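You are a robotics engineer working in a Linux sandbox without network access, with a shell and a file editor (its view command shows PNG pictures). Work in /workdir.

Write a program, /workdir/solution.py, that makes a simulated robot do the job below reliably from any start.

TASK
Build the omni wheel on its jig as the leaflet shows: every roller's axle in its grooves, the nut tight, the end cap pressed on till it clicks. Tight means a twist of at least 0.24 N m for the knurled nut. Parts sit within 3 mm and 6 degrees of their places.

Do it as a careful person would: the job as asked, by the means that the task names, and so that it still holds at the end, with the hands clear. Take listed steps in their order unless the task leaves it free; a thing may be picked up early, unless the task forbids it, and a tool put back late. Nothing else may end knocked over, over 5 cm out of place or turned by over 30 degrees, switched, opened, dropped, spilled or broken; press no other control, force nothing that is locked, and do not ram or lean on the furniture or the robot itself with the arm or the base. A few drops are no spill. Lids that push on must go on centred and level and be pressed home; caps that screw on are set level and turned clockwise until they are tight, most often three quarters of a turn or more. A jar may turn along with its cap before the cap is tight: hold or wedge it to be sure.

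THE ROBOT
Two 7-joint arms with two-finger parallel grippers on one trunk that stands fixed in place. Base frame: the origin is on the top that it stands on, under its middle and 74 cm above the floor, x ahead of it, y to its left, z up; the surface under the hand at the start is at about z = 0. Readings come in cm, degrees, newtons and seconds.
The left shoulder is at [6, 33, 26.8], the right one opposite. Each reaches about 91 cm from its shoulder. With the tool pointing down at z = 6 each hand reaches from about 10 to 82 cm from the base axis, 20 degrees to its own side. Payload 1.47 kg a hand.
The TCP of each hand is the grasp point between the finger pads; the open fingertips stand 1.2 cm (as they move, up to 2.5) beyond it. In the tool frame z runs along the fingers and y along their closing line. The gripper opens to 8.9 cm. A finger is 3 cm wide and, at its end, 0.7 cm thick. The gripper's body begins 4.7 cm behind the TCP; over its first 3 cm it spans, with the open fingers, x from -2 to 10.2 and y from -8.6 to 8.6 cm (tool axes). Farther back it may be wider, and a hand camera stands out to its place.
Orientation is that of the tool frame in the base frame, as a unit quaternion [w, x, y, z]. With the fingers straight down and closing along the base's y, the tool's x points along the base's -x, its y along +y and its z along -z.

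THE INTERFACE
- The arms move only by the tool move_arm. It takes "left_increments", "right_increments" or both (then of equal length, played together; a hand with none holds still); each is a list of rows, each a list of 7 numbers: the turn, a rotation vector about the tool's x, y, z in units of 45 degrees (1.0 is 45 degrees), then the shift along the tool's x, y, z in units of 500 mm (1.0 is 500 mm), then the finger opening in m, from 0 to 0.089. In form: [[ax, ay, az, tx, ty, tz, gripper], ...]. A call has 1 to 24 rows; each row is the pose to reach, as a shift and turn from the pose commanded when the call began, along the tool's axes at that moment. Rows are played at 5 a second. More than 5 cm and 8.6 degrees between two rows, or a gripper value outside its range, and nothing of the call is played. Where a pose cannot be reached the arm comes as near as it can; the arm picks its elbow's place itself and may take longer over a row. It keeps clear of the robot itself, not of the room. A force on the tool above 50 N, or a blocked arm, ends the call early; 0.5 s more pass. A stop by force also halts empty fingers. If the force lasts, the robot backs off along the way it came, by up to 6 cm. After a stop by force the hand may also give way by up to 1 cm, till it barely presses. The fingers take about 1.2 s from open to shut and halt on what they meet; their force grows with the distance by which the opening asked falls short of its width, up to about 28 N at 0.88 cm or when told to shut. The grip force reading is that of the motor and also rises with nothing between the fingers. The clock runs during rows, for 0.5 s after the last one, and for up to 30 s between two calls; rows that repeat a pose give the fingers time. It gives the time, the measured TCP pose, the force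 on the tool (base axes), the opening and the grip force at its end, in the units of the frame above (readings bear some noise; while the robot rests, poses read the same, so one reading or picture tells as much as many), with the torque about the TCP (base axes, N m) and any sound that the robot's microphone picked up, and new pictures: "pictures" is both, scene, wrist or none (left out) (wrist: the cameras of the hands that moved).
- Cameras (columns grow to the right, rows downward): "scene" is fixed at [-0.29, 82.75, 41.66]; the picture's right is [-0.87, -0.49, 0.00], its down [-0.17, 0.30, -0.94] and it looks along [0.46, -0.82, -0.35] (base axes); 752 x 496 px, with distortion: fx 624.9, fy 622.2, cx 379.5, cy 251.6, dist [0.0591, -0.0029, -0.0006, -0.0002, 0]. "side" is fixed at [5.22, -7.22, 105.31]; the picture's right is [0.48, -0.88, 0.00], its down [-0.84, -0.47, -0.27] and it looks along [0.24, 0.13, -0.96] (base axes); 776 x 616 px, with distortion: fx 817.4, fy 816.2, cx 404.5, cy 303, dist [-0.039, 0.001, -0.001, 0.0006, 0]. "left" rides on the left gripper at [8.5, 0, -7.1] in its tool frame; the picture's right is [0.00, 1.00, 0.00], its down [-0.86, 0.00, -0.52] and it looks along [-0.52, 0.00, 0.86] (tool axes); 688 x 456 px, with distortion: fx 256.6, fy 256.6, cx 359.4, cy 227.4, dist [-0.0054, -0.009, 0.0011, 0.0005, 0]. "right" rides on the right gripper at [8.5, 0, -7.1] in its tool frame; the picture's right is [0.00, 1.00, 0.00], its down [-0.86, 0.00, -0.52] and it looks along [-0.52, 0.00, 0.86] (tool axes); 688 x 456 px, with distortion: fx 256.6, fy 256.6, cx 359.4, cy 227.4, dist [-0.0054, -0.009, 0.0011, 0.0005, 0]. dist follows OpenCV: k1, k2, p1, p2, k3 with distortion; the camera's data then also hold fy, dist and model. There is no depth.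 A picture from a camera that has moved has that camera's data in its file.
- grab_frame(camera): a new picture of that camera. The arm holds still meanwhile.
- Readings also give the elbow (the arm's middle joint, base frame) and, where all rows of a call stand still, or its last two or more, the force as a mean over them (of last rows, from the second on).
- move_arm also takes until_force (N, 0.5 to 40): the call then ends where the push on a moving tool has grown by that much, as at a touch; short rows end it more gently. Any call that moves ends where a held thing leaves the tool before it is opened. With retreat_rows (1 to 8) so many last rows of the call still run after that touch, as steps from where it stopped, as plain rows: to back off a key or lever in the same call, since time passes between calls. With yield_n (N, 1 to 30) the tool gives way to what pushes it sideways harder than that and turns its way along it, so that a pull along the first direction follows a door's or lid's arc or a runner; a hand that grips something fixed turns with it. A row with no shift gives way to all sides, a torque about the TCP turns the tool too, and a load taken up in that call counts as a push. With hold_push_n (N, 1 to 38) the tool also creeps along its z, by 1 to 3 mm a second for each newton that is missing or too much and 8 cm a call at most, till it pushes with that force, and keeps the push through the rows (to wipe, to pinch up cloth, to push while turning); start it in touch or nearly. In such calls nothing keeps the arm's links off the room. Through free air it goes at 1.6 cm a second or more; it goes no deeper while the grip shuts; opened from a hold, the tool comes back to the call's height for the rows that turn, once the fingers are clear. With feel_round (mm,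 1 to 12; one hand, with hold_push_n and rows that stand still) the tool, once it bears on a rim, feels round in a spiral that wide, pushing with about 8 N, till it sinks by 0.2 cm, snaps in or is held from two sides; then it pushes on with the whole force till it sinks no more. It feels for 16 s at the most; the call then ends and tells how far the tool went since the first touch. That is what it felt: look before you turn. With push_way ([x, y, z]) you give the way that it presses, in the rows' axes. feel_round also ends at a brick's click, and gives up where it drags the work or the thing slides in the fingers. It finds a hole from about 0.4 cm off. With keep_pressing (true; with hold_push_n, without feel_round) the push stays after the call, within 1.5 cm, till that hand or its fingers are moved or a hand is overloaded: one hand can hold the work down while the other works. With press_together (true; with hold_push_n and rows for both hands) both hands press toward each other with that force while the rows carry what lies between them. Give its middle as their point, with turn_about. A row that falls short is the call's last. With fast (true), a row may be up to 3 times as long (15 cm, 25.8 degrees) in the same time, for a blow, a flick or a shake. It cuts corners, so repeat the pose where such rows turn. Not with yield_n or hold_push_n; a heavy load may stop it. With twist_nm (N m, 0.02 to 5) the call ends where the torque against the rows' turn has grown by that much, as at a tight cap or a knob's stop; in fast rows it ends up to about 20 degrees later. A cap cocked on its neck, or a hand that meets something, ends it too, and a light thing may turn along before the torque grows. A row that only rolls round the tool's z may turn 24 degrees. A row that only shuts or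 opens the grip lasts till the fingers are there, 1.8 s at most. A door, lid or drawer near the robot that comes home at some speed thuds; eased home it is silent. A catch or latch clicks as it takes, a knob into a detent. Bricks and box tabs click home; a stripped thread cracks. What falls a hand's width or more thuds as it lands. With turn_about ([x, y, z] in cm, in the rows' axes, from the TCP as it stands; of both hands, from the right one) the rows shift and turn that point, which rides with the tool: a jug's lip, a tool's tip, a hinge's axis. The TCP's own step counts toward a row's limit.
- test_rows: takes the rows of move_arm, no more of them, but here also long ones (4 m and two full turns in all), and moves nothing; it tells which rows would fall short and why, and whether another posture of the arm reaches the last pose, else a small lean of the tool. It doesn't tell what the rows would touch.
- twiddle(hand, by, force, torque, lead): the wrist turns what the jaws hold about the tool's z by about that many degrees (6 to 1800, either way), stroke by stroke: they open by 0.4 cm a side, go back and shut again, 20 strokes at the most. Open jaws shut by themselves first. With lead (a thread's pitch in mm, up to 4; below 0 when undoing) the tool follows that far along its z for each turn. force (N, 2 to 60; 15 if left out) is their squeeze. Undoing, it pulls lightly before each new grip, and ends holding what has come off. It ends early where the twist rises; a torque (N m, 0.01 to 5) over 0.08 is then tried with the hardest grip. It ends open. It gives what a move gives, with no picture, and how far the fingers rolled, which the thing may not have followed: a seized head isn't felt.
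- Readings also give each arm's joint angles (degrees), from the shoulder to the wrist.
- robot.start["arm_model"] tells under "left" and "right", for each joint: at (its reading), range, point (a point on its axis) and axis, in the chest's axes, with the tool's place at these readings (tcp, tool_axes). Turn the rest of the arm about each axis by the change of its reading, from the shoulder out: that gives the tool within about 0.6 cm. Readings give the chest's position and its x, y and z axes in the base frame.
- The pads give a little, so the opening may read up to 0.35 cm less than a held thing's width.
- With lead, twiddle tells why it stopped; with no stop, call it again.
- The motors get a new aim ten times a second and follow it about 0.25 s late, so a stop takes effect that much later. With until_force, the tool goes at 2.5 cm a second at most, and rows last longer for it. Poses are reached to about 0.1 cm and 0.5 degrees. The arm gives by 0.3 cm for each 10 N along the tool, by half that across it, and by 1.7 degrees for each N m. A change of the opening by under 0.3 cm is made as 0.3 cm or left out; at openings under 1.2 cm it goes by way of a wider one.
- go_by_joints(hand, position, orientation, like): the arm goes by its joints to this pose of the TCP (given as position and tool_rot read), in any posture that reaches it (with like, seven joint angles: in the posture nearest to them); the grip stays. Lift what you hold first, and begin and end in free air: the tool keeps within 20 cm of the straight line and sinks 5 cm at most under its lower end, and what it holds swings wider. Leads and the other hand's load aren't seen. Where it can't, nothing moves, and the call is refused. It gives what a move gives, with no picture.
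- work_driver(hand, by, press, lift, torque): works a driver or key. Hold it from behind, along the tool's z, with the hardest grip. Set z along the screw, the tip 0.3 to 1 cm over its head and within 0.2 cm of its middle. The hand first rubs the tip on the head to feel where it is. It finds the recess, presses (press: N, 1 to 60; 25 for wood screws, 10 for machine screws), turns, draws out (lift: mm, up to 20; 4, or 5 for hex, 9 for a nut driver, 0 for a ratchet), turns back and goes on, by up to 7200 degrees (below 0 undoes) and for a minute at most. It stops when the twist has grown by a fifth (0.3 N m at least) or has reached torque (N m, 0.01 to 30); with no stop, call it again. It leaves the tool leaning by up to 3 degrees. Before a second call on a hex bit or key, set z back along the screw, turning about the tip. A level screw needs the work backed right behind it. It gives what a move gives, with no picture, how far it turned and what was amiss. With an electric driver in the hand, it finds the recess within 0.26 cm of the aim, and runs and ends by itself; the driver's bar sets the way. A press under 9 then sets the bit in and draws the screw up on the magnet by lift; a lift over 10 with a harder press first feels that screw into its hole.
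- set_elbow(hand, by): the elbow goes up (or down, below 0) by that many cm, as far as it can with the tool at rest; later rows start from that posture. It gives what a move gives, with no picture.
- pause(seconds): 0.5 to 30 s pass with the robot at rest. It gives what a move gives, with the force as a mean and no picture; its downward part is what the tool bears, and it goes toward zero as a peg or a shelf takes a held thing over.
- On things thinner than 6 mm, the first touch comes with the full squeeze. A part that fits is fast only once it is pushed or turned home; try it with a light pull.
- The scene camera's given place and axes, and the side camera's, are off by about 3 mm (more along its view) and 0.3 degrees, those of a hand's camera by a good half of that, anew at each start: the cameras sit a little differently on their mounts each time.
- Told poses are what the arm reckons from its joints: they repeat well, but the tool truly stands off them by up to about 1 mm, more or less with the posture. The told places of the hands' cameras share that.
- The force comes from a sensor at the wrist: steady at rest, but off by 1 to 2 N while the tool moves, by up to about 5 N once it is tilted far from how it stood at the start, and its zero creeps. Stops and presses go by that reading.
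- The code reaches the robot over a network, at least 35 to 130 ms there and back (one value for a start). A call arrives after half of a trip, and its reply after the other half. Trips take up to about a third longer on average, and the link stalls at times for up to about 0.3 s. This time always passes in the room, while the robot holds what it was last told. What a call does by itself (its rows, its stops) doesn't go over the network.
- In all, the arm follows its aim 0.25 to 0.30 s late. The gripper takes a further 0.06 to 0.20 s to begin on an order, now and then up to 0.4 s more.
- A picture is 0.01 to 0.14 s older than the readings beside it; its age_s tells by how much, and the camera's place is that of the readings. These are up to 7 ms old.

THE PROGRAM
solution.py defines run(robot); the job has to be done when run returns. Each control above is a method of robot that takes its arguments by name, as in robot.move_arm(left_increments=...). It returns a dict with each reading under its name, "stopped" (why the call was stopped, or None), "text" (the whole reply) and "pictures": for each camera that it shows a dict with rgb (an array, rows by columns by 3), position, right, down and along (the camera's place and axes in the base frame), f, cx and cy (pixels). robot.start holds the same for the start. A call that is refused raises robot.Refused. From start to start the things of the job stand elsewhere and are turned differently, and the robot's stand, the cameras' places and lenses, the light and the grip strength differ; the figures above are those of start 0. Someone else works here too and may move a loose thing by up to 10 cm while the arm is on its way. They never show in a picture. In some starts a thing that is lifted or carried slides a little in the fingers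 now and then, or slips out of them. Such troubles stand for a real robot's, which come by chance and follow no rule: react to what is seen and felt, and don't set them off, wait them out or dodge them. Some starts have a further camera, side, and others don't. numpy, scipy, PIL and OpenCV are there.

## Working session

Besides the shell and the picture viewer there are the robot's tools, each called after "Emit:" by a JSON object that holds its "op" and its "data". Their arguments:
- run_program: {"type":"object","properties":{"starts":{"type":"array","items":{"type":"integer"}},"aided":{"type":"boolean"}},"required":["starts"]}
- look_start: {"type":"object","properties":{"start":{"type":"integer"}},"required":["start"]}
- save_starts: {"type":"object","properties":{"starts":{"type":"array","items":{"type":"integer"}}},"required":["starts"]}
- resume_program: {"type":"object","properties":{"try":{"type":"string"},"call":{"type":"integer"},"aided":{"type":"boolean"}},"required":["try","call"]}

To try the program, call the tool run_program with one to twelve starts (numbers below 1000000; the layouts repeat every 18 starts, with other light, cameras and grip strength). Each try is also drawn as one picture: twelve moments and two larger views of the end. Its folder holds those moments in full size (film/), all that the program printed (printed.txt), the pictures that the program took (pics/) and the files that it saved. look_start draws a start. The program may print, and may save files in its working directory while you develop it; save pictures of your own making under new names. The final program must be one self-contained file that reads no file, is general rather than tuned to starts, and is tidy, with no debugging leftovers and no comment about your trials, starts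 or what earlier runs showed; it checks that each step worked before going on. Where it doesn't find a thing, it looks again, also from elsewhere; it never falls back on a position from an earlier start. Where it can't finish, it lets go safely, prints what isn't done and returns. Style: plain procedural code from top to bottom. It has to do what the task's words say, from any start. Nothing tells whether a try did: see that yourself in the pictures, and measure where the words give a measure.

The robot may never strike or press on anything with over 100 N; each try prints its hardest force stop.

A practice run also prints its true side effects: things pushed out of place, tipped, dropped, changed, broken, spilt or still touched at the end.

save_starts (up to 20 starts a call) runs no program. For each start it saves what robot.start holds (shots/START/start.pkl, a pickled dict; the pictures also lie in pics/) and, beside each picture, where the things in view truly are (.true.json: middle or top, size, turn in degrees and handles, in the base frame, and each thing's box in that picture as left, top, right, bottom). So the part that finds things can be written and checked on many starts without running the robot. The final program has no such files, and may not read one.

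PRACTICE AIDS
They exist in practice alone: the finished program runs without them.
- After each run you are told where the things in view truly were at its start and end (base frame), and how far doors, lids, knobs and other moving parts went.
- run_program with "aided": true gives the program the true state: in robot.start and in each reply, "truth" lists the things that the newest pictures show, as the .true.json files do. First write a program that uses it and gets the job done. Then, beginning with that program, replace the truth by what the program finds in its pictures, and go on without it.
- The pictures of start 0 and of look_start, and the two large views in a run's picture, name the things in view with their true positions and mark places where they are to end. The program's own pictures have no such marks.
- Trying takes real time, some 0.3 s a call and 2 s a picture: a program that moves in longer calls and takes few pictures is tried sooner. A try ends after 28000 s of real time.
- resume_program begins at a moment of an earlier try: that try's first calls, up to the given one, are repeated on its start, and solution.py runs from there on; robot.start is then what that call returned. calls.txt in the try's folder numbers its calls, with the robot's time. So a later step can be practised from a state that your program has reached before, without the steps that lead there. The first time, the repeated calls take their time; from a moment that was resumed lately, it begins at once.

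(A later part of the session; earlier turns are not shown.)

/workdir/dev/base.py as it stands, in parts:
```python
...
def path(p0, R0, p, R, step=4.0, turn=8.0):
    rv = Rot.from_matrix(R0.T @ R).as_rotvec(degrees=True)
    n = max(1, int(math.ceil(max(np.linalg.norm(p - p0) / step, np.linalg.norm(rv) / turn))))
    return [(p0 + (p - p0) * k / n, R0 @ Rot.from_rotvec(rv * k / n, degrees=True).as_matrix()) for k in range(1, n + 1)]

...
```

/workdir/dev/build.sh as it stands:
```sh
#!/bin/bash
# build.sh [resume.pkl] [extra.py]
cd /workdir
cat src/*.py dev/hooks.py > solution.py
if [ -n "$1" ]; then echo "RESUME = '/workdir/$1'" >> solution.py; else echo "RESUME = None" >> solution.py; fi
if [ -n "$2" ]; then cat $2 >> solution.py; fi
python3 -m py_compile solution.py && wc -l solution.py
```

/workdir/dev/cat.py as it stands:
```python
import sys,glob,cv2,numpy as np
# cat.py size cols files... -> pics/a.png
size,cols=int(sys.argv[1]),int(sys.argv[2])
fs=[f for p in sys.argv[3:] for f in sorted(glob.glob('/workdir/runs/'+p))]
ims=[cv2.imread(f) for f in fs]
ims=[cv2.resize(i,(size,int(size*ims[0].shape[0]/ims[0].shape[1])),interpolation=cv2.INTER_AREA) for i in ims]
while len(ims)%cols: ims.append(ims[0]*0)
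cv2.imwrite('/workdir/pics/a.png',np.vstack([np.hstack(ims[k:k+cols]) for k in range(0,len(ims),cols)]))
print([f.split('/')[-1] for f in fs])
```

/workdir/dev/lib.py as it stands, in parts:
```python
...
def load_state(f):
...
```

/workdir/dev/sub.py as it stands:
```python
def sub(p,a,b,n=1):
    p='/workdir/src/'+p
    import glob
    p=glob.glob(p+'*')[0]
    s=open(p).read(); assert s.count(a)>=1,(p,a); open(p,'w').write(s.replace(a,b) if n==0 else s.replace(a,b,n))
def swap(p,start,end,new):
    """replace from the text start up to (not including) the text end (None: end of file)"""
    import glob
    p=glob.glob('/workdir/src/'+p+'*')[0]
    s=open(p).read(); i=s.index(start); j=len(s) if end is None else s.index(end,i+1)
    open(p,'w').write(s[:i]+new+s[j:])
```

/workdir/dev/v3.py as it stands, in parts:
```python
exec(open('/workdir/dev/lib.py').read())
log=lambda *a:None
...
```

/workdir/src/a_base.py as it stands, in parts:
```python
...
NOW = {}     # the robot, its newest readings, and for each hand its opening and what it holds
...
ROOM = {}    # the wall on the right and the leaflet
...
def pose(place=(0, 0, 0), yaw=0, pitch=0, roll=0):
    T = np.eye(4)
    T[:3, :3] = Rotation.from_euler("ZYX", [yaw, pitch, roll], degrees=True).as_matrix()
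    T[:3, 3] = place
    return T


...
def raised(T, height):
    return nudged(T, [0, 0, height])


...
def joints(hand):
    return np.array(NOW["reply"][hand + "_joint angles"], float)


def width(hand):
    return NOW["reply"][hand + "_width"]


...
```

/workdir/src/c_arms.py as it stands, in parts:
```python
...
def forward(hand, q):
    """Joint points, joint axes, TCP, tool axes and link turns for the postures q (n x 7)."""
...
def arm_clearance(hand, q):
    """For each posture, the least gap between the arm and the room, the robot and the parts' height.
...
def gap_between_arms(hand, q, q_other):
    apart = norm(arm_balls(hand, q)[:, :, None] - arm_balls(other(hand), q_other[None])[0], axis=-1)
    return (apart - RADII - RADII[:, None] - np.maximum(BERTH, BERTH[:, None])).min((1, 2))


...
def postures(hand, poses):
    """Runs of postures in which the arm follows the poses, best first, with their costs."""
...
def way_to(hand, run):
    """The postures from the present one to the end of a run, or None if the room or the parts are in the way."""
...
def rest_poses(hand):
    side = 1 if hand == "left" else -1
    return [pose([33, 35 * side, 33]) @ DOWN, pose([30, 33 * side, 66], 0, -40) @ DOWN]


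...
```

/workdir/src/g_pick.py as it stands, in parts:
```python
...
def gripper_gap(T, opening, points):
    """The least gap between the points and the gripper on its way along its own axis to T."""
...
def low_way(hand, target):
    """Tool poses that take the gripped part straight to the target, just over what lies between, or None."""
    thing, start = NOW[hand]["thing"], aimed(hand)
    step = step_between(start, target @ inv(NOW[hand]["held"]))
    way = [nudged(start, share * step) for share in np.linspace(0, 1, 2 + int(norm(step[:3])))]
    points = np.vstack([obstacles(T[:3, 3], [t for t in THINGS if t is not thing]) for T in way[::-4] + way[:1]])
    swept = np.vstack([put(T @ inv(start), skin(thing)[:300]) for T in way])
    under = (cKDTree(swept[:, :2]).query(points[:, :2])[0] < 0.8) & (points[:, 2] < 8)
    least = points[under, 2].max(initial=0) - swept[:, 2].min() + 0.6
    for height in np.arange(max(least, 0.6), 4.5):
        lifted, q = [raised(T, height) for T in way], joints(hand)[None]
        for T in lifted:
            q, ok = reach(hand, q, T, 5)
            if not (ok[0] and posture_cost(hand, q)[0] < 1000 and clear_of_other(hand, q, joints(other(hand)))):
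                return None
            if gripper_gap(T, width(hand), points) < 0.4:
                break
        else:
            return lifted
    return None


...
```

```bash
cd /workdir && cat > /tmp/e.py <<'E'
import sys; sys.path.insert(0,'/workdir/dev')
from sub import *
sub('g_','''    for height in np.arange(max(least, 0.6), 4.5):
        lifted, q = [raised(T, height) for T in way], joints(hand)[None]
        for T in lifted:
''','''    for height in np.arange(max(least, 0.6), 4.5):
        lifted, q = [raised(T, height) for T in way], joints(hand)[None]
        for T in [*lifted, raised(way[-1], height / 2), way[-1]]:
''')
sub('g_','if gripper_gap(T, width(hand), points) < 0.4:','if gripper_gap(T, width(hand) + 0.3, points) < 0.4:')
E
python3 /tmp/e.py && dev/build.sh
```

```text
1643 solution.py
```

Emit:
{"op": "run_program", "data": {"starts": [43,44,46,48,49,51,52,53], "aided": true}}

```text
start 43: the program ran to its end; ended at 1290 s after 615 calls; force stops 0; side effects: none; picture: runs/023_start43/film.png
truly, at the start (base frame, cm): drive hub middle [39.7, 2.9, 4.5], turned 81.0 degrees; inner spider middle [18.3, -5.5, 0.8], turned -17.0 degrees; middle spider middle [40.0, -11.9, 1.5], turned -88.0 degrees; outer spider middle [47.0, -28.8, 0.5], turned -63.0 degrees; clamp washer middle [42.8, 26.4, 1.2], turned -101.0 degrees; roller middle [6.8, 15.8, 1.4], turned 111.0 degrees; roller middle [24.9, 29.8, 2.0], turned -91.0 degrees; roller middle [24.8, 25.2, 2.0], turned -91.0 degrees; roller middle [25.1, 12.8, 1.4], turned -91.0 degrees; roller middle [41.1, 13.1, 1.4], turned 82.0 degrees; roller middle [32.5, 12.8, 1.4], turned -101.0 degrees; roller middle [22.3, 10.6, 1.7], turned -93.0 degrees; roller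 middle [15.0, 6.0, 1.4], turned -158.0 degrees; knurled nut middle [42.2, 34.9, 0.7], turned -63.0 degrees; end cap middle [44.7, -2.6, 0.8], turned -95.0 degrees; washer rest middle [42.8, 26.4, 0.9], turned -101.0 degrees
truly, at the end (base frame, cm): drive hub middle [29.0, 5.5, 7.3], turned 85.0 degrees; inner spider middle [29.0, 5.5, 4.2], turned -5.0 degrees; middle spider middle [29.0, 5.5, 6.5], turned -96.0 degrees; outer spider middle [29.0, 5.5, 8.4], turned 84.0 degrees; clamp washer middle [28.9, 5.5, 9.1], turned 78.0 degrees; roller middle [25.9, 9.3, 7.8], turned 130.0 degrees; roller middle [25.3, 2.4, 7.8], turned -141.0 degrees; roller middle [33.8, 5.0, 4.9], turned 175.0 degrees; roller middle [28.6, 0.7, 4.9], turned -95.0 degrees; roller middle [32.0, 1.7, 7.8], turned -50.0 degrees; roller middle [24.2, 5.9, 4.9], turned 175.0 degrees; roller middle [32.7, 8.6, 7.8], turned 40.0 degrees; roller middle [29.5, 10.3, 4.9], turned -95.0 degrees; knurled nut middle [29.0, 5.5, 10.0], turned -133.0 degrees; end cap middle [29.0, 5.5, 11.8], turned -100.0 degrees; roller holder middle [34.5, 26.0, 1.1], turned -90.0 degrees
The wheel is built.

start 44: the program ran to its end; ended at 1108 s after 535 calls; force stops 0; side effects: none; picture: runs/023_start44/film.png
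truly, at the start (base frame, cm): drive hub middle [38.4, -0.5, 4.5], turned -89.0 degrees; inner spider middle [19.5, -25.0, 0.8], turned -45.0 degrees; middle spider middle [35.3, -24.2, 1.5], turned -88.0 degrees; outer spider middle [20.0, -44.1, 0.5], turned 20.0 degrees; clamp washer middle [38.7, 9.0, 1.2], turned -81.0 degrees; roller middle [21.9, 0.0, 1.4], turned 102.0 degrees; roller middle [8.2, 9.5, 1.4], turned -26.0 degrees; roller middle [9.4, -5.4, 1.4], turned 152.0 degrees; roller middle [7.0, -10.7, 1.4], turned -113.0 degrees; roller middle [30.6, 17.6, 2.0], turned -89.0 degrees; roller middle [38.2, -14.4, 1.4], turned 102.0 degrees; roller middle [30.1, 2.9, 1.9], turned -9.0 degrees; roller middle [10.4, -0.5, 1.4], turned -36.0 degrees; knurled nut middle [33.6, -6.9, 0.7], turned 21.0 degrees; end cap middle [39.9, -9.3, 0.8], turned -138.0 degrees; washer rest middle [38.7, 9.0, 0.9], turned -81.0 degrees
truly, at the end (base frame, cm): drive hub middle [24.0, -9.5, 7.3], turned -95.0 degrees; inner spider middle [24.0, -9.5, 4.2], turned -5.0 degrees; middle spider middle [24.0, -9.5, 6.5], turned -95.0 degrees; outer spider middle [24.0, -9.5, 8.4], turned -6.0 degrees; clamp washer middle [24.1, -9.5, 9.1], turned -29.0 degrees; roller middle [27.8, -6.5, 7.8], turned 40.0 degrees; roller middle [23.6, -14.4, 4.9], turned -95.0 degrees; roller middle [27.1, -13.2, 7.8], turned -51.0 degrees; roller middle [19.2, -9.1, 4.9], turned 175.0 degrees; roller middle [28.9, -9.9, 4.9], turned 175.0 degrees; roller middle [24.5, -4.7, 4.9], turned 85.0 degrees; roller middle [21.0, -5.8, 7.8], turned -51.0 degrees; roller middle [20.3, -12.7, 7.8], turned -140.0 degrees; knurled nut middle [24.0, -9.5, 10.0], turned -36.0 degrees; end cap middle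 [24.0, -9.5, 11.8], turned -143.0 degrees; leaflet middle [53.0, -15.3, 13.3], turned -90.0 degrees
The wheel is built.

start 46: the program ran to its end; ended at 983 s after 480 calls; force stops 0; side effects: none; picture: runs/023_start46/film.png
truly, at the start (base frame, cm): drive hub middle [9.1, 11.0, 4.5], turned 2.0 degrees; inner spider middle [16.3, -8.3, 0.8], turned -73.0 degrees; middle spider middle [38.3, -6.1, 1.5], turned -109.0 degrees; outer spider middle [28.7, -29.1, 0.5], turned -147.0 degrees; clamp washer middle [44.2, 27.1, 1.2], turned -90.0 degrees; roller middle [23.2, 30.2, 2.0], turned -89.0 degrees; roller middle [17.3, 3.5, 1.4], turned -78.0 degrees; roller middle [42.8, 9.6, 1.4], turned -102.0 degrees; roller middle [23.3, 16.4, 2.0], turned -89.0 degrees; roller middle [29.3, 10.0, 2.2], turned -105.0 degrees; roller middle [34.5, 28.1, 2.0], turned -86.0 degrees; roller middle [34.9, 23.5, 2.0], turned -86.0 degrees; roller middle [35.2, 18.9, 2.0], turned -86.0 degrees; knurled nut middle [14.1, 17.8, 0.7], turned 16.0 degrees; end cap middle [36.4, 11.8, 0.8], turned 70.0 degrees; roller holder middle [34.7, 25.8, 1.1], turned -86.0 degrees
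truly, at the end (base frame, cm): drive hub middle [29.0, 5.5, 7.3], turned -5.0 degrees; inner spider middle [29.0, 5.5, 4.2], turned -5.0 degrees; middle spider middle [29.0, 5.5, 6.5], turned -95.0 degrees; outer spider middle [29.0, 5.5, 8.4], turned 85.0 degrees; clamp washer middle [29.1, 5.6, 9.1], turned 179.0 degrees; roller middle [32.7, 8.6, 7.8], turned -140.0 degrees; roller middle [29.4, 10.3, 4.9], turned 85.0 degrees; roller middle [28.6, 0.7, 4.9], turned -95.0 degrees; roller middle [24.2, 5.9, 4.9], turned -5.0 degrees; roller middle [25.9, 9.2, 7.8], turned -50.0 degrees; roller middle [32.1, 1.7, 7.8], turned -50.0 degrees; roller middle [25.3, 2.3, 7.8], turned -140.0 degrees; roller middle [33.8, 5.1, 4.9], turned -5.0 degrees; knurled nut middle [29.0, 5.5, 10.0], turned -60.0 degrees; end cap middle [29.0, 5.5, 11.8], turned 64.0 degrees; roller holder middle [34.7, 25.8, 1.1], turned -86.0 degrees
The wheel is built.

start 48: the program ran to its end; ended at 1156 s after 568 calls; force stops 0; side effects: none; picture: runs/023_start48/film.png
truly, at the start (base frame, cm): drive hub middle [40.7, 8.3, 4.5], turned -174.0 degrees; inner spider middle [20.0, -20.6, 0.8], turned -17.0 degrees; middle spider middle [40.3, -9.8, 1.5], turned -91.0 degrees; outer spider middle [44.0, -31.6, 0.5], turned 163.0 degrees; clamp washer middle [44.3, 28.6, 1.2], turned -77.0 degrees; roller middle [24.5, 32.9, 2.0], turned -90.0 degrees; roller middle [24.5, 28.3, 2.0], turned -90.0 degrees; roller middle [9.6, 2.7, 1.4], turned 101.0 degrees; roller middle [23.4, 16.2, 1.7], turned 177.0 degrees; roller middle [33.5, 33.6, 2.0], turned -94.0 degrees; roller middle [31.6, 13.2, 1.4], turned -44.0 degrees; roller middle [19.9, 7.9, 1.4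], turned 4.0 degrees; roller middle [26.3, -5.0, 1.4], turned 10.0 degrees; knurled nut middle [12.5, 10.6, 0.7], turned -125.0 degrees; end cap middle [40.1, 0.4, 0.8], turned 145.0 degrees; leaflet middle [58.4, 5.5, 13.3], turned -90.0 degrees
truly, at the end (base frame, cm): drive hub middle [29.0, 5.5, 7.3], turned 175.0 degrees; inner spider middle [29.0, 5.5, 4.2], turned -5.0 degrees; middle spider middle [29.0, 5.5, 6.5], turned -95.0 degrees; outer spider middle [29.0, 5.5, 8.4], turned -95.0 degrees; clamp washer middle [29.0, 5.4, 9.1], turned 175.0 degrees; roller middle [32.8, 8.6, 7.8], turned -140.0 degrees; roller middle [33.8, 5.0, 4.9], turned 175.0 degrees; roller middle [25.3, 2.3, 7.8], turned 40.0 degrees; roller middle [32.2, 1.8, 7.8], turned 130.0 degrees; roller middle [26.0, 9.2, 7.8], turned 130.0 degrees; roller middle [24.2, 6.0, 4.9], turned -5.0 degrees; roller middle [28.6, 0.7, 4.9], turned 85.0 degrees; roller middle [29.5, 10.4, 4.9], turned -95.0 degrees; knurled nut middle [29.0, 5.5, 10.0], turned 174.0 degrees; end cap middle [29.0, 5.5, 11.8], turned 139.0 degrees; roller holder middle [33.1, 26.7, 1.1], turned -94.0 degrees
The wheel is built.

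start 49: the program ran to its end; ended at 1074 s after 533 calls; force stops 0; side effects: none; picture: runs/023_start49/film.png
truly, at the start (base frame, cm): drive hub middle [36.6, -0.7, 4.5], turned -62.0 degrees; inner spider middle [5.9, -16.6, 0.8], turned 46.0 degrees; middle spider middle [34.2, -14.2, 1.5], turned -91.0 degrees; outer spider middle [43.4, -31.9, 0.5], turned -126.0 degrees; clamp washer middle [39.1, 17.1, 1.2], turned -74.0 degrees; roller middle [21.0, 26.7, 2.0], turned -88.0 degrees; roller middle [21.2, 22.1, 2.0], turned -88.0 degrees; roller middle [12.2, 7.2, 1.4], turned -101.0 degrees; roller middle [21.5, 12.9, 2.0], turned -88.0 degrees; roller middle [30.9, 28.7, 2.0], turned -93.0 degrees; roller middle [9.0, 18.9, 1.4], turned 137.0 degrees; roller middle [16.0, 2.1, 1.4], turned 91.0 degrees; roller middle [19.2, -12.1, 1.4], turned -87.0 degrees; knurled nut middle [40.2, 29.9, 0.7], turned -126.0 degrees; end cap middle [9.3, -2.9, 0.8], turned -63.0 degrees; washer rest middle [39.1, 17.1, 0.9], turned -74.0 degrees
truly, at the end (base frame, cm): drive hub middle [24.0, 0.5, 7.3], turned -94.0 degrees; inner spider middle [24.0, 0.5, 4.2], turned 85.0 degrees; middle spider middle [24.0, 0.5, 6.5], turned -95.0 degrees; outer spider middle [24.0, 0.5, 8.4], turned -95.0 degrees; clamp washer middle [24.1, 0.5, 9.1], turned 21.0 degrees; roller middle [20.9, 4.3, 7.8], turned -50.0 degrees; roller middle [27.8, 3.5, 7.8], turned -140.0 degrees; roller middle [23.6, -4.4, 4.9], turned -95.0 degrees; roller middle [24.5, 5.3, 4.9], turned -95.0 degrees; roller middle [20.3, -2.7, 7.8], turned -140.0 degrees; roller middle [27.1, -3.3, 7.8], turned 130.0 degrees; roller middle [28.9, 0.0, 4.9], turned 175.0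 degrees; roller middle [19.2, 0.9, 4.9], turned -5.0 degrees; knurled nut middle [24.0, 0.5, 10.0], turned 128.0 degrees; end cap middle [24.0, 0.5, 11.8], turned -62.0 degrees; roller holder middle [30.5, 21.8, 1.1], turned -93.0 degrees
The wheel is built.

start 51: the program ran to its end; ended at 1067 s after 522 calls; force stops 0; side effects: none; picture: runs/023_start51/film.png
truly, at the start (base frame, cm): drive hub middle [38.4, 13.6, 4.5], turned -82.0 degrees; inner spider middle [18.1, -17.2, 0.8], turned -76.0 degrees; middle spider middle [34.2, -14.0, 1.5], turned -92.0 degrees; outer spider middle [22.9, -36.9, 0.5], turned -141.0 degrees; clamp washer middle [38.3, 20.9, 1.2], turned -95.0 degrees; roller middle [4.9, 13.6, 1.4], turned 8.0 degrees; roller middle [19.5, 23.3, 2.0], turned -90.0 degrees; roller middle [18.8, 2.2, 2.2], turned 162.0 degrees; roller middle [11.4, -6.1, 1.4], turned -131.0 degrees; roller middle [27.7, 27.7, 2.0], turned -82.0 degrees; roller middle [28.4, 23.2, 2.0], turned -82.0 degrees; roller middle [29.0, 18.6, 2.0], turned -82.0 degrees; roller middle [29.3, 9.8, 1.4], turned 20.0 degrees; knurled nut middle [39.9, 31.2, 0.7], turned -94.0 degrees; end cap middle [36.2, -0.9, 0.8], turned -38.0 degrees; leaflet middle [53.2, -1.1, 13.3], turned -89.0 degrees
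truly, at the end (base frame, cm): drive hub middle [24.0, 0.5, 7.3], turned -95.0 degrees; inner spider middle [24.0, 0.5, 4.2], turned -95.0 degrees; middle spider middle [24.0, 0.5, 6.5], turned -96.0 degrees; outer spider middle [24.0, 0.5, 8.4], turned -96.0 degrees; clamp washer middle [24.1, 0.6, 9.1], turned 177.0 degrees; roller middle [20.9, 4.3, 7.8], turned 130.0 degrees; roller middle [20.2, -2.5, 7.8], turned -141.0 degrees; roller middle [24.5, 5.3, 4.9], turned 84.0 degrees; roller middle [28.9, 0.1, 4.9], turned -6.0 degrees; roller middle [27.1, -3.2, 7.8], turned -51.0 degrees; roller middle [27.8, 3.6, 7.8], turned -140.0 degrees; roller middle [23.6, -4.3, 4.9], turned -95.0 degrees; roller middle [19.2, 1.0, 4.9], turned -5.0 degrees; knurled nut middle [24.0, 0.5, 10.0], turned 164.0 degrees; end cap middle [24.0, 0.5, 11.8], turned -44.0 degrees; roller holder middle [28.7, 20.9, 1.1], turned -82.0 degrees
The wheel is built.

start 52: the program ran to its end; ended at 1148 s after 554 calls; force stops 0; side effects: none; picture: runs/023_start52/film.png
truly, at the start (base frame, cm): drive hub middle [37.0, 12.9, 4.5], turned -85.0 degrees; inner spider middle [19.7, -15.9, 0.8], turned -66.0 degrees; middle spider middle [35.5, -14.5, 1.5], turned -90.0 degrees; outer spider middle [22.3, -35.9, 0.5], turned -163.0 degrees; clamp washer middle [37.0, 21.6, 1.2], turned -113.0 degrees; roller middle [2.9, 14.6, 1.4], turned -24.0 degrees; roller middle [20.6, 24.2, 2.0], turned -86.0 degrees; roller middle [20.9, 19.6, 2.0], turned -86.0 degrees; roller middle [28.8, -3.6, 2.2], turned 134.0 degrees; roller middle [38.6, 0.4, 1.4], turned 166.0 degrees; roller middle [21.4, 4.0, 2.2], turned 155.0 degrees; roller middle [12.2,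 12.5, 1.4], turned 163.0 degrees; roller middle [28.5, 7.8, 1.5], turned 166.0 degrees; knurled nut middle [44.1, 29.6, 0.7], turned -100.0 degrees; end cap middle [40.2, 7.2, 0.8], turned -40.0 degrees; leaflet middle [53.2, -3.7, 13.3], turned -90.0 degrees
truly, at the end (base frame, cm): drive hub middle [24.0, 0.5, 7.3], turned -95.0 degrees; inner spider middle [24.0, 0.5, 4.2], turned -96.0 degrees; middle spider middle [24.0, 0.5, 6.5], turned -96.0 degrees; outer spider middle [24.0, 0.5, 8.4], turned 174.0 degrees; clamp washer middle [23.9, 0.5, 9.1], turned -44.0 degrees; roller middle [27.1, -3.3, 7.8], turned 129.0 degrees; roller middle [21.0, 4.3, 7.8], turned -51.0 degrees; roller middle [27.7, 3.5, 7.8], turned -141.0 degrees; roller middle [28.9, -0.1, 4.9], turned 174.0 degrees; roller middle [24.6, 5.3, 4.9], turned -96.0 degrees; roller middle [20.3, -2.6, 7.8], turned -141.0 degrees; roller middle [19.2, 1.0, 4.9], turned 173.0 degrees; roller middle [23.5, -4.4, 4.9], turned -96.0 degrees; knurled nut middle [24.0, 0.5, 10.0], turned -171.0 degrees; end cap middle [24.0, 0.5, 11.8], turned -45.0 degrees; washer rest middle [37.0, 21.6, 0.9], turned -113.0 degrees
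The wheel is built.

start 53: the program ran to its end; ended at 752 s after 434 calls; force stops 0; side effects: none; picture: runs/023_start53/film.png
truly, at the start (base frame, cm): drive hub middle [41.0, 14.9, 4.5], turned 30.0 degrees; inner spider middle [19.9, -12.2, 0.8], turned 126.0 degrees; middle spider middle [39.9, -16.3, 1.5], turned -177.0 degrees; outer spider middle [39.1, -35.9, 0.5], turned -116.0 degrees; clamp washer middle [43.9, 30.1, 1.2], turned -94.0 degrees; roller middle [26.5, 32.8, 2.0], turned -91.0 degrees; roller middle [14.1, 24.7, 1.4], turned 178.0 degrees; roller middle [13.7, 0.6, 1.4], turned 9.0 degrees; roller middle [30.6, 10.3, 2.2], turned -8.0 degrees; roller middle [35.4, 36.4, 2.0], turned -87.0 degrees; roller middle [35.7, 31.8, 2.0], turned -87.0 degrees; roller middle [24.2, 5.0, 2.2], turned 19.0 degrees; roller middle [35.5, 24.8, 1.9], turned 8.0 degrees; knurled nut middle [31.1, -5.5, 0.7], turned 171.0 degrees; end cap middle [17.3, 6.8, 0.8], turned -25.0 degrees; leaflet middle [58.4, 5.5, 13.3], turned -90.0 degrees
truly, at the end (base frame, cm): drive hub middle [29.0, 5.5, 7.3], turned 1.0 degrees; inner spider middle [29.0, 5.5, 4.2], turned -179.0 degrees; middle spider middle [29.0, 5.5, 6.5], turned -89.0 degrees; outer spider middle [39.1, -35.9, 0.5], turned -116.0 degrees; clamp washer middle [43.9, 30.1, 1.2], turned -94.0 degrees; roller middle [25.5, 8.9, 7.8], turned -43.0 degrees; roller middle [14.1, 24.7, 1.4], turned 178.0 degrees; roller middle [24.1, 5.4, 4.9], turned 1.0 degrees; roller middle [29.0, 0.6, 4.9], turned -88.0 degrees; roller middle [25.6, 2.0, 7.8], turned -134.0 degrees; roller middle [33.8, 5.5, 4.9], turned 1.0 degrees; roller middle [28.8, 10.3, 4.9], turned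 -89.0 degrees; roller middle [32.5, 2.1, 7.8], turned -44.0 degrees; knurled nut middle [31.1, -5.5, 0.7], turned 171.0 degrees; end cap middle [17.3, 6.8, 0.8], turned -25.0 degrees; roller holder middle [35.8, 29.5, 1.1], turned -87.0 degrees
Stopped: the roller could not be built in
Not built in: roller, outer spider, washer, nut, cap
```

```bash
cd /workdir && python3 dev/ev.py '023_*' | cut -c1-210; grep "plan roller (14" runs/023_start53/log.txt | cut -c1-170 | uniq -c -f3 | head -20
```

```text
== 023_start43
83 move_arm stopped=stopped in row 14 (left hand): the held thing left the tool; the commanded pose is now the measured one
83 set down [0. 0.02 -0.44 -0.14 0.18 0.09] F [0.0, -0.6, 0.1] M [0.09, -0.02, 0.0] w 4.92
201 pick (41.04 13.09 1.37 y171.2 t-0.2) -> (41.01 13.20 2.43 y155.6 t-23.3) merit 0.00 | true-est [5.69 2.2 -1.03] dyaw -29.6 tilt 64
201 LOST roller (41.01 13.20 2.43 y155.6 t-23.3)
221 go_by_joints stopped=stopped (right hand): the held thing left the tool; the commanded pose is now the measured one | heard: thud | stopped (right hand): the held thing left the tool; th
227 LOST roller (28.47 -4.90 19.99 y142.0 t3.0)
289 pick (44.00 8.00 1.39 y-2.7 t-0.0) -> (44.32 8.44 1.53 y9.2 t12.5) merit 0.10 | true-est [-0.32 -1.04 -0.13] dyaw -16.2 tilt 141
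289 LOST roller (44.32 8.44 1.53 y9.2 t12.5)
503 move_arm stopped=stopped in row 5 (right hand): the held thing left the tool; the commanded pose is now the measured one
503 LOST outer spider (47.00 -28.80 17.08 y71.8 t179.7)
521 grip [0.05 -0. 0.49 0.01 -1.42 0.04] merit 0.83 1 | true-est [-0.01 0.02 0.05] dyaw -0.2 tilt 1
589 placed [0.03 0.02 -0.19 1.47 -0.2 21.84] merit 0.62 | true-est [0.07 -0. 0.19] dyaw 30.5 tilt 0
608 move_arm stopped=stopped in row 4 (left hand): it sank and bears again, or is held from two sides; the commanded pose is now the measured one | the left tool went since the first touch: 
   repeats: {}
== 023_start44
381 move_arm stopped=None | left hand out of reach, approached as far as the arm can: row 1 (row 1: the arm would meet the other arm; short by 0.8 cm and 0.0 degrees)
399 grip [0.04 0.03 0.48 0.05 -0.5 0.98] merit 0.64 2 | true-est [0.09 0.12 0.05] dyaw -0.5 tilt 61
528 move_arm stopped=stopped in row 4 (right hand): it sank and bears again, or is held from two sides; the commanded pose is now the measured one | the right tool went since the first touch
   repeats: {}
== 023_start46
345 move_arm stopped=None | right hand out of reach, approached as far as the arm can: row 3 (row 3: the arm would meet the other arm; short by 1.4 cm and 0.0 degrees)
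346 move_arm stopped=None | right hand out of reach, approached as far as the arm can: row 1 (row 1: the arm would meet the other arm; short by 1.8 cm and 0.0 degrees)
454 placed [-0.04 -0.01 -0.07 -0.72 0.68 4.96] merit 0.68 | true-est [0.06 -0.03 0.07] dyaw 30.1 tilt 0
473 move_arm stopped=stopped in row 4 (right hand): it sank and bears again, or is held from two sides; the commanded pose is now the measured one | the right tool went since the first touch
   repeats: {}
== 023_start48
118 placed [0. -0.08 -0.04 -0.19 0.14 4.38] merit 0.61 | true-est [0.02 0.1 0.01] dyaw -1.3 tilt 0
232 move_arm stopped=None | right hand out of reach, approached as far as the arm can: row 3 (row 3: the arm would meet the other arm; short by 1.1 cm and 0.0 degrees)
286 move_arm stopped=None | right hand out of reach, approached as far as the arm can: row 3 (row 3: the arm would meet the other arm; short by 0.9 cm and 0.0 degrees)
287 move_arm stopped=None | right hand out of reach, approached as far as the arm can: row 1 (row 1: the arm would meet the other arm; short by 1.9 cm and 0.0 degrees)
348 NOTE not reached [0.78 0.18 0.82 -0.16 -0.69 -0.09] F [-0.5, 0.1, 1.4] M [-0.01, -0.12, 0.02] w 4.32
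383 pick (23.37 16.16 1.06 y87.4 t8.5) -> (23.55 16.13 1.37 y84.7 t11.6) merit 0.34 | true-est [-0.15 0.07 0.33] dyaw 2.3 tilt 21
383 LOST roller (23.55 16.13 1.37 y84.7 t11.6)
400 NOTE not reached [0.02 -0.43 1.55 -0.23 -0.44 -0.15] F [-0.4, -0.6, 2.9] M [0.0, -0.14, -0.03] w 4.35
411 NOTE bad grip
422 pick (23.44 16.10 1.64 y86.4 t20.8) -> (23.71 16.07 1.65 y85.6 t21.4) merit 0.43 | true-est [0.09 0.03 0.05] dyaw -2.6 tilt 21
561 move_arm stopped=stopped in row 4 (right hand): it sank and bears again, or is held from two sides; the commanded pose is now the measured one | the right tool went since the first touch
   repeats: {'move_armstopped=None|r': 4}
== 023_start49
0 park: no way right True [80.9 -29.4 -48.6 123.2 -22.1 78.1 -139.]
2 park: no way right False [91.9 -18.8 -31.2 124.5 -10.1 72. -114.9]
2 travel: detour left [61.4 -26. -23.9 126.2 -10.5 78. -138.2]
189 move_arm stopped=None | right hand out of reach, approached as far as the arm can: row 3 (row 3: the arm would meet the other arm; short by 0.3 cm and 0.0 degrees)
492 placed [-0.01 -0.06 -0.06 -0.85 0.24 13.4] merit 0.68 | true-est [-0.03 0. 0.06] dyaw 29.5 tilt 0
526 move_arm stopped=stopped in row 4 (left hand): it sank and bears again, or is held from two sides; the commanded pose is now the measured one | the left tool went since the first touch: 
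   repeats: {'park:nowayrightTrue[]': 6, 'park:nowayrightFalse[]': 75, 'travel:detourleft[]': 10}
== 023_start51
103 grip [0.19 0.04 -0.01 -0.59 3.59 0.1] merit 0.65 0 | true-est [-0.1 -0.02 -0.02] dyaw 0.2 tilt 0
114 wiggle to 1.44 F [-0.1, 0.3, 3.2] M [0.0, 0.05, 0.0] w 2.21
117 feel to 0.15 F [0.4, -0.2, 0.5] M [0.0, 0.02, 0.02] w 2.21
321 move_arm stopped=None | right hand out of reach, approached as far as the arm can: row 2 (row 2: the arm would meet the other arm; short by 0.5 cm and 0.0 degrees)
322 move_arm stopped=None | right hand out of reach, approached as far as the arm can: row 1 (row 1: the arm would meet the other arm; short by 1.9 cm and 0.0 degrees)
479 grip [0.02 0.02 -0.02 0.12 -0.76 -6.67] merit 0.58 0 | true-est [0.01 -0.08 0.02] dyaw -27.9 tilt 0
496 placed [0.02 -0.02 -0.06 -0.32 -0.85 19.85] merit 0.67 | true-est [0.01 -0.06 0.06] dyaw -29.8 tilt 0
515 move_arm stopped=stopped in row 4 (left hand): it sank and bears again, or is held from two sides; the commanded pose is now the measured one | the left tool went since the first touch: 
   repeats: {}
== 023_start52
127 grip [0.03 0. 0.35 -0.21 -0.05 0.17] merit 0.67 1 | true-est [-0.06 -0.13 0.01] dyaw -0.0 tilt 3
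149 grip [-0.03 0.01 0.58 0.06 0.06 -0.12] merit 0.79 2 | true-est [0.01 -0.02 0.05] dyaw -0.4 tilt 0
284 move_arm stopped=stopped in row 5 (right hand): the held thing left the tool; the commanded pose is now the measured one | heard: thud | stopped in row 5 (right hand): the held thing lef
284 LOST middle spider (35.44 -14.47 20.02 y-45.0 t179.9)
528 placed [0.03 0.01 -0.04 0.29 -0.01 14.46] merit 0.71 | true-est [-0.01 -0.1 0.04] dyaw 0.3 tilt 0
547 move_arm stopped=stopped in row 4 (left hand): it sank and bears again, or is held from two sides; the commanded pose is now the measured one | the left tool went since the first touch: 
   repeats: {}
== 023_start53
157 go_by_joints stopped=stopped (left hand): the held thing left the tool; the commanded pose is now the measured one | heard: thud | stopped (left hand): the held thing left the tool; the 
162 LOST roller (38.75 -3.41 20.84 y-164.5 t4.6)
   repeats: {}
      1 [223 t386 r403] plan roller (14.02 -7.01 1.31 y13.7 t-2.4) cost 10 left (array([ 0. , -0. ,  1.8]), array([-0.,  0.,  0.]), 4.35, '')
      6 [251 t429 r441] plan roller (14.07 24.61 1.27 y88.9 t-4.0) cost 1000 None None
      5 [419 t709 r785] plan roller (14.01 24.66 1.23 y88.3 t-3.1) cost 1000 None None
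      3 [433 t744 r825] plan roller (14.02 24.65 1.21 y88.6 t-3.8) cost 1000 None None
```

```bash
cd /workdir && python3 dev/ev.py 023_start49 0 60 | uniq -c -f1 | cut -c1-150 | head -30; python3 - <<'E'
import sys; sys.path.insert(0,'/workdir/dev')
from lib import *
for k in range(18):
    s=pickle.load(open(f'/workdir/shots/{k}/start.pkl','rb'))
    print(k,s['left_position'],s['right_position'],s['left_joint angles'][:3],s['right_joint angles'][:3])
E
```

```text
      1 == 023_start49
      1 0 park: no way right True [80.9 -29.4 -48.6 123.2 -22.1 78.1 -139.]
      1 1 park: no way right True [91.9 -18.7 -31.2 124.4 -10.1 72. -114.8]
      1 2 go over: making room left 25 0
      5 2 park: no way right False [91.9 -18.8 -31.2 124.5 -10.1 72. -114.9]
      1 2 travel: detour left [61.4 -26. -23.9 126.2 -10.5 78. -138.2]
      1 3 go over: making room left 25 0
      5 3 park: no way right False [91.9 -18.7 -31.2 124.5 -10.1 72. -114.9]
      1 3 travel: detour left [39. -48.5 -27.2 134. -19.9 91. -160.2]
      1 3 go over: making room left 25 0
      5 3 park: no way right False [91.9 -18.7 -31.2 124.5 -10.1 72. -114.9]
      1 3 park: no way right True [91.9 -18.7 -31.2 124.5 -10.1 72. -114.9]
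      1 4 park: no way right True [91.9 -18.7 -31.2 124.5 -10.1 72. -114.8]
      1 7 park: no way right True [91.9 -18.8 -31.2 124.5 -10.1 72. -114.9]
      1 8 park: no way right True [91.9 -18.7 -31.2 124.4 -10.1 72. -114.9]
      1 34 calibrate left 4 [0.02 -0.09 0.08 0.22 -0.15 -0.04] [('(23.98 0.48 -0.00 y0.1 t0.0)', (0.89)), ('(5.93 -16.58 -0.00 y46.0 t0.0)', (0.76)), 
      1 51 calibrate right 4 [-0.16 0.06 -0.04 -0.16 0.01 0.09] [('(24.01 0.50 -0.00 y0.1 t0.0)', (0.89)), ('(5.92 -16.61 -0.00 y46.0 t0.0)', (0.76)),
      1 51 detect tray (30.50 21.74 0.00 y86.9 t0.0) score 1.24 merit 0.82
      1 51 detect tray (21.23 19.84 -0.00 y92.1 t0.0) score 1.04 merit 0.78
      1 51 detect inner spider (5.91 -16.63 -0.00 y46.1 t0.0) score 1.49 merit 0.73
      1 51 detect middle spider (34.17 -14.23 0.00 y-1.5 t0.0) score 1.41 merit 0.73
      1 51 detect outer spider (43.42 -31.93 0.00 y53.6 t0.0) score 1.64 merit 0.86
      1 51 detect roller (19.23 -12.15 1.36 y3.5 t-1.7) score 1.56 merit 0.73
      1 51 detect roller (12.19 7.17 1.36 y169.3 t-2.0) score 1.54 merit 0.65
      1 51 detect roller (8.99 18.88 1.29 y46.5 t2.8) score 1.53 merit 0.72
      1 51 detect roller (16.04 2.06 1.35 y1.4 t6.8) score 1.52 merit 0.68
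      1 51 detect roller (21.51 12.91 1.90 y1.7 t-1.4) score 1.49 merit 0.86
      1 51 detect roller (21.02 26.71 1.95 y2.1 t-1.4) score 1.44 merit 0.84
      1 51 detect roller (21.20 22.10 1.95 y1.9 t-1.5) score 1.42 merit 0.82
      1 51 detect roller (30.82 28.66 1.97 y-3.2 t0.6) score 1.41 merit 0.80
0 [40.81, 21.93, 28.82] [38.11, -9.06, 29.45] [76.6, -35.1, -46.3] [46.3, -15.3, -8.5]
1 [36.68, 28.22, 34.78] [38.94, -4.05, 30.43] [37.4, -35.2, -19.9] [37.2, -7.9, 3.9]
2 [38.57, 25.56, 35.75] [38.25, -8.41, 31.41] [83.1, -46.9, -43.6] [45.2, -14.4, -6.9]
3 [33.87, 19.69, 34.0] [38.59, -6.45, 31.29] [62.7, -38.0, -25.7] [37.5, -11.4, 1.6]
4 [36.23, 28.78, 34.85] [46.25, -2.3, 31.18] [47.5, -39.1, -26.7] [28.4, 5.3, 9.5]
5 [49.94, 39.37, 30.42] [38.82, -5.31, 30.61] [-88.5, -24.0, 67.9] [36.0, -9.8, 3.8]
6 [37.19, 12.12, 30.16] [40.18, -22.96, 30.98] [60.3, -21.9, -22.3] [76.8, -37.9, -44.9]
7 [40.71, 22.13, 27.42] [44.79, -11.54, 28.44] [81.7, -39.0, -50.2] [35.7, -6.7, -6.4]
8 [49.02, 7.17, 27.72] [40.47, -22.5, 32.1] [12.3, 4.9, 19.5] [77.4, -36.5, -44.6]
9 [38.34, 38.55, 32.12] [46.22, -2.33, 31.69] [-41.8, -33.0, 24.0] [28.1, 5.2, 9.7]
10 [34.61, 18.23, 33.98] [37.77, -10.29, 31.84] [52.6, -32.5, -18.5] [49.4, -17.6, -11.8]
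11 [43.54, 45.62, 35.08] [46.26, -0.65, 29.49] [-64.6, -21.0, 37.4] [25.9, 7.6, 13.9]
12 [36.89, 27.98, 31.55] [45.44, -8.64, 26.02] [78.6, -54.1, -43.5] [26.0, -2.2, 5.6]
13 [35.75, 15.95, 32.45] [35.94, -15.71, 34.18] [61.7, -29.7, -24.4] [58.8, -28.3, -21.8]
14 [39.15, 24.66, 31.24] [37.64, -10.86, 31.21] [35.4, -28.2, -16.8] [50.0, -18.6, -12.7]
15 [38.25, 26.02, 35.55] [39.06, -3.7, 32.32] [39.6, -30.8, -19.9] [37.7, -7.4, 3.6]
16 [34.8, 17.95, 33.96] [37.41, -11.59, 31.03] [61.7, -33.7, -24.7] [50.8, -19.9, -13.9]
17 [44.28, 46.28, 25.9] [46.27, 0.81, 29.76] [-25.5, -13.4, 5.8] [30.3, 9.4, 10.7]
```

```bash
cd /workdir && python3 - <<'E'
import sys; sys.path.insert(0,'/workdir/dev')
from lib import *
load_state('023_start49/'+sorted(os.path.basename(f) for f in glob.glob('/workdir/runs/023_start49/c*.pkl'))[0])
ROOM.update(wall=-53.0, leaflet=pose([43, 0, 0]))
for qr in ([80.9,-29.4,-48.6,123.2,-22.1,78.1,-139.],[91.9,-18.8,-31.2,124.5,-10.1,72.,-114.9]):
  NOW['reply']['right_joint angles']=qr; NOW['reply']['left_joint angles']=[39.,-48.5,-27.2,134.,-19.9,91.,-160.2]
  print(forward('right',np.array([qr]))[2])
  for T in rest_poses('right'):
    runs,c=postures('right',[T]); print(len(runs))
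    for run in runs[:60:10]:
        way = joints('right') + np.linspace(0, 1, 21)[:, None] * (run[0] - joints('right'))
        g=arm_clearance('right',way); ga=gap_between_arms('right',way,joints('left'))
        print(run[0].round(), g[::2].round(1), forward('right',way)[2][:,2].min().round(), ga.min().round(1))
E
```

```text
[[ 42.16 -19.07  29.35]]
19
[-29. -43.  16. 135.  11.  88. 162.] [-3.3 -4.  -4.1 -3.5 -2.2 -0.3  2.2  5.3  8.7  9.9 10.3] 29.0 37.9
[-69. -59.  36. 132.  31.  99. 137.] [-3.3 -4.6 -4.5 -3.  -0.   4.3  8.9 10.6 10.6  7.5  7.3] 29.0 29.5
16
[-40. -47.   6.  91.  26.  99. 158.] [-3.3 -4.4 -4.6 -3.9 -2.4 -0.3  0.6  2.   4.8  8.6 10.6] 29.0 37.9
[-67. -49.   7.  89.  43. 110. 145.] [-3.3 -4.5 -4.5 -3.1 -1.5 -2.5 -1.5  1.4  5.3 10.5 10.6] 29.0 35.6
[[27.94 -0.04 27.97]]
19
[-29. -43.  16. 135.  11.  88. 162.] [ 5.7  3.4  1.7  0.7  0.5  1.1  2.7  5.2  8.4 10.6 10.3] 28.0 18.8
[-69. -59.  36. 132.  31.  99. 137.] [ 5.7  2.5  0.4 -0.1  1.1  4.2  8.8 10.6 10.6  7.8  7.3] 28.0 18.8
16
[-40. -47.   6.  91.  26.  99. 158.] [ 5.7  2.9  0.9 -0.3 -0.4  0.7  2.9  6.1  6.8  9.2 10.6] 28.0 18.8
[-67. -49.   7.  89.  43. 110. 145.] [ 5.7  2.5  0.4 -0.3  0.5  2.9  3.6  3.9  6.3 10.4 10.6] 28.0 18.8
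```

```bash
cd /workdir && python3 - <<'E'
import sys; sys.path.insert(0,'/workdir/dev')
from lib import *
for d in sorted(glob.glob('/workdir/runs/0[12][73]_start*')):
    fs=sorted(glob.glob(d+'/c*.pkl'))
    if fs: load_state(fs[0]); print(d[-7:],round(ROOM['wall'],1),ROOM['leaflet'][:2,3],end='; ')
load_state(sorted(glob.glob('/workdir/runs/023_start49/c*.pkl'))[0])
ROOM.update(wall=-53.0, leaflet=pose([43, 0, 0]))
print()
for qr in ([80.9,-29.4,-48.6,123.2,-22.1,78.1,-139.],[91.9,-18.8,-31.2,124.5,-10.1,72.,-114.9]):
  NOW['reply']['right_joint angles']=qr
  _,_,tcp,R,_=forward('right',np.array([qr])); T=pose(tcp[0]); T[:3,:3]=R[0]
  runs,c=postures('right',[T]); print(len(runs))
  for run in runs[:4]:
        way = joints('right') + np.linspace(0, 1, 21)[:, None] * (run[0] - joints('right'))
        print(run[0].round(), arm_clearance('right',way)[::2].round(1), way_to('right',run) is not None)
E
```

```text
_start0 -53.8 [48.8  6.4]; start37 -59.0 [48.4  0.6]; start38 -54.2 [48.6  5.6]; start39 -54.2 [48.8  5.4]; start40 -54.4 [48.6  4.8]; start41 -54.2 [48.8  5.4]; start42 -64.2 [48.6 -4.6]; start43 -54.2 [48.6  5.4]; start44 -69.6 [ 43.6 -15.4]; start46 -54.4 [48.  5.]; start48 -54.6 [48.6  5.4]; start49 -59.0 [43.8  0.6]; start51 -59.2 [43.6 -1.4]; start52 -60.0 [44.  -3.6]; start53 -54.4 [48.6  5.6]; 
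21
[  21.  -18.    0.  124.    0.   73. -159.] [-3.3 -2.8 -2.1 -1.3 -0.4  0.5  1.6  2.6  3.7  4.7  5.7] True
[  24.  -18.   -3.  124.   -1.   73. -158.] [-3.3 -2.8 -2.2 -1.4 -0.6  0.4  1.3  2.3  3.3  4.3  5.2] True
[  30.  -18.   -7.  124.   -2.   74. -157.] [-3.3 -2.8 -2.2 -1.5 -0.7  0.1  1.   1.9  2.8  3.7  4.5] True
[   9.  -18.   10.  124.    3.   74. -162.] [-3.3 -2.8 -2.  -1.1 -0.1  1.1  2.3  3.6  4.9  6.1  7.2] True
33
[  57.  -16.   -1.  125.   -0.   71. -124.] [5.7 5.8 5.8 6.  6.1 6.3 6.5 6.7 7.  7.3 7.6] True
[  60.  -16.   -3.  125.   -1.   71. -123.] [5.7 5.8 5.8 6.  6.1 6.3 6.5 6.7 6.9 7.2 7.4] True
[  65.  -16.   -8.  125.   -2.   71. -122.] [5.7 5.8 5.8 5.9 6.1 6.2 6.4 6.5 6.7 6.9 7.1] True
[  81.  -17.  -21.  125.   -7.   71. -118.] [5.7 5.8 5.8 5.9 5.9 6.  6.  6.1 6.2 6.2 6.3] True
```

```bash
cd /workdir && python3 dev/ev.py 023_start48 338 436 | grep -v "turn in seat" | cut -c1-190 | head -44; python3 dev/cat.py 400 4 '023_start48/d34*_pick*.jpg' '023_start48/d383_pick*.jpg' '023_start48/d39*_pick*.jpg' '023_start48/d422_pick*.jpg'
```

```text
== 023_start48
339 wheel [-0.01 -0.04 -0.21] top [-0.02 -0.04 -0.38] | true-est [-0. 0.03 -0.03] dyaw -0.3 tilt 0
339 placed [-0.04 -0.03 0.01 -0. -1.01 0.89] merit 0.66 | true-est [-0.09 0.07 0.] dyaw -1.2 tilt 12
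339 plan roller (23.37 16.16 1.06 y87.4 t8.5) cost 117 right (([-0.6, -0. , 2.4]), ([0., 15., -0.]), 4.35, 'POOR')
339 plan roller (9.59 2.57 1.15 y10.9 t2.2) cost 96 left (([0.7, 0. , 1.9]), ([-0., 45., -0.]), 4.35, 'POOR')
346 pick (9.59 2.57 1.15 y10.9 t2.2) -> (9.64 2.64 1.36 y10.6 t-1.6) merit 0.76 | true-est [-0.04 0.06 0.04] dyaw 0.4 tilt 0
348 NOTE not reached [0.78 0.18 0.82 -0.16 -0.69 -0.09] F [-0.5, 0.1, 1.4] M [-0.01, -0.12, 0.02] w 4.32
349 plan roller (23.37 16.16 1.06 y87.4 t8.5) cost 117 right (([-0.6, -0. , 2.4]), ([-0., 15., -0.]), 4.35, 'POOR')
349 plan roller (9.64 2.64 1.36 y10.6 t-1.6) cost 54 right (([0.8, 0.9, 2.]), ([180., 0., 24.]), 4.35, '')
354 move_arm stopped=None | right hand out of reach, approached as far as the arm can: row 3 (row 3: the arm would meet the other arm; short by 1.7 cm and 0.0 degrees)
355 pick (9.64 2.64 1.36 y10.6 t-1.6) -> (9.67 2.57 1.30 y8.4 t-2.7) merit 0.66 | true-est [-0.07 0.13 0.1] dyaw 2.6 tilt 0
358 gripped F [0.3, -1.2, -0.3] M [0.1, 0.06, -0.01] w 2.80 25.6 [0.05 0.02 0.02 -0.23 0.04 0.17]
364 grip [-0.08 -0.01 -0. 0.01 2.05 -0.97] merit 0.72 0 | true-est [0.09 0.04 0.08] dyaw 3.6 tilt 47
364 wheel [-0.02 -0.02 0.47] top [-0.04 -0.02 0.98] | true-est [-0.06 0.06 -0.03] dyaw -0.3 tilt 0
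367 grip [0.01 0.01 0. 0. 0.09 0.3] merit 0.78 0 | true-est [0.08 -0.04 0.11] dyaw 1.1 tilt 47
367 wheel [-0.03 0. -0.] top [-0.03 0. 0.03] | true-est [-0.04 0.06 -0.03] dyaw -0.3 tilt 0
369 miss [-0.05 -0. -0.03 -0.2 -0.05 -0.06]
370 aim right [-0.02 0.06 0.16 0.25 0.17 -0.03]
370 lowered to -0.02 False F [-0.7, -1.8, 2.5] M [0.21, 0.01, 0.04] w 2.80
376 wheel [-0.03 -0.01 0.17] top [-0.02 -0. 0.21] | true-est [-0.02 0.06 -0.03] dyaw 0.5 tilt 0
376 placed [0.14 -0.06 0.06 -0. -0.15 0.45] merit 0.61 | true-est [-0.04 0.17 -0.05] dyaw 0.0 tilt 46
376 plan roller (23.37 16.16 1.06 y87.4 t8.5) cost 117 right (([-0.7, 0.5, 2.4]), ([180., -15., 12.]), 4.35, 'POOR')
383 pick (23.37 16.16 1.06 y87.4 t8.5) -> (23.55 16.13 1.37 y84.7 t11.6) merit 0.34 | true-est [-0.15 0.07 0.33] dyaw 2.3 tilt 21
383 LOST roller (23.55 16.13 1.37 y84.7 t11.6)
388 aim left [0.08 0.14 -0.01 -0.31 -0.12 0.19]
391 detect roller (23.38 16.14 1.10 y88.5 t8.1) score 1.44 merit 0.53
391 in the way? roller (23.38 16.14 1.10 y88.5 t8.1) 100 80
391 plan roller (23.38 16.14 1.10 y88.5 t8.1) cost 93 right (([-0.8, -0. , 2.2]), ([180., 0., 0.]), 4.35, '')
398 pick (23.38 16.14 1.10 y88.5 t8.1) -> (23.39 16.08 1.60 y86.1 t20.3) merit 0.73 | true-est [0.01 0.12 0.1] dyaw 0.9 tilt 21
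400 aim right [0.05 0.13 0.05 -0.23 -0.44 -0.15]
400 NOTE not reached [0.02 -0.43 1.55 -0.23 -0.44 -0.15] F [-0.4, -0.6, 2.9] M [0.0, -0.14, -0.03] w 4.35
401 plan roller (23.39 16.08 1.60 y86.1 t20.3) cost 115 right (([-0.4, -0. , 2.]), ([180., -15., 0.]), 4.35, 'POOR')
408 pick (23.39 16.08 1.60 y86.1 t20.3) -> (23.44 16.10 1.64 y86.4 t20.8) merit 0.70 | true-est [-0.04 0.1 0.06] dyaw 0.6 tilt 21
411 gripped F [-0.3, -1.0, 0.7] M [0.21, 0.05, -0.01] w 3.36 26.4 [-0.01 -0.02 0.05 0.24 0.16 0.18]
411 NOTE bad grip
414 plan roller (23.44 16.10 1.64 y86.4 t20.8) cost 118 left (([-0.7, -0.5, 2.4]), ([180., -15., -12.]), 4.35, 'POOR')
422 pick (23.44 16.10 1.64 y86.4 t20.8) -> (23.71 16.07 1.65 y85.6 t21.4) merit 0.43 | true-est [0.09 0.03 0.05] dyaw -2.6 tilt 21
425 gripped F [0.3, 0.6, 0.5] M [-0.1, 0.04, 0.06] w 2.75 26.0 [0.06 -0.03 0.02 0.16 0.27 0.21]
425 low way [41. 16. 1.39] 2.8
430 set down [0.01 0. -0.04 -0.13 0.05 -0.08] F [0.6, 0.0, 0.9] M [0.01, 0.07, 0.02] w 2.75
433 plan roller (41.00 16.00 1.39 y85.6 t0.0) cost 6 left (([0. , 0. , 1.8]), ([180., 0., 0.]), 4.35, '')
   repeats: {}
['d346_pick0.jpg', 'd346_pick1.jpg', 'd383_pick0.jpg', 'd383_pick1.jpg', 'd398_pick0.jpg', 'd398_pick1.jpg', 'd422_pick0.jpg', 'd422_pick1.jpg']
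```

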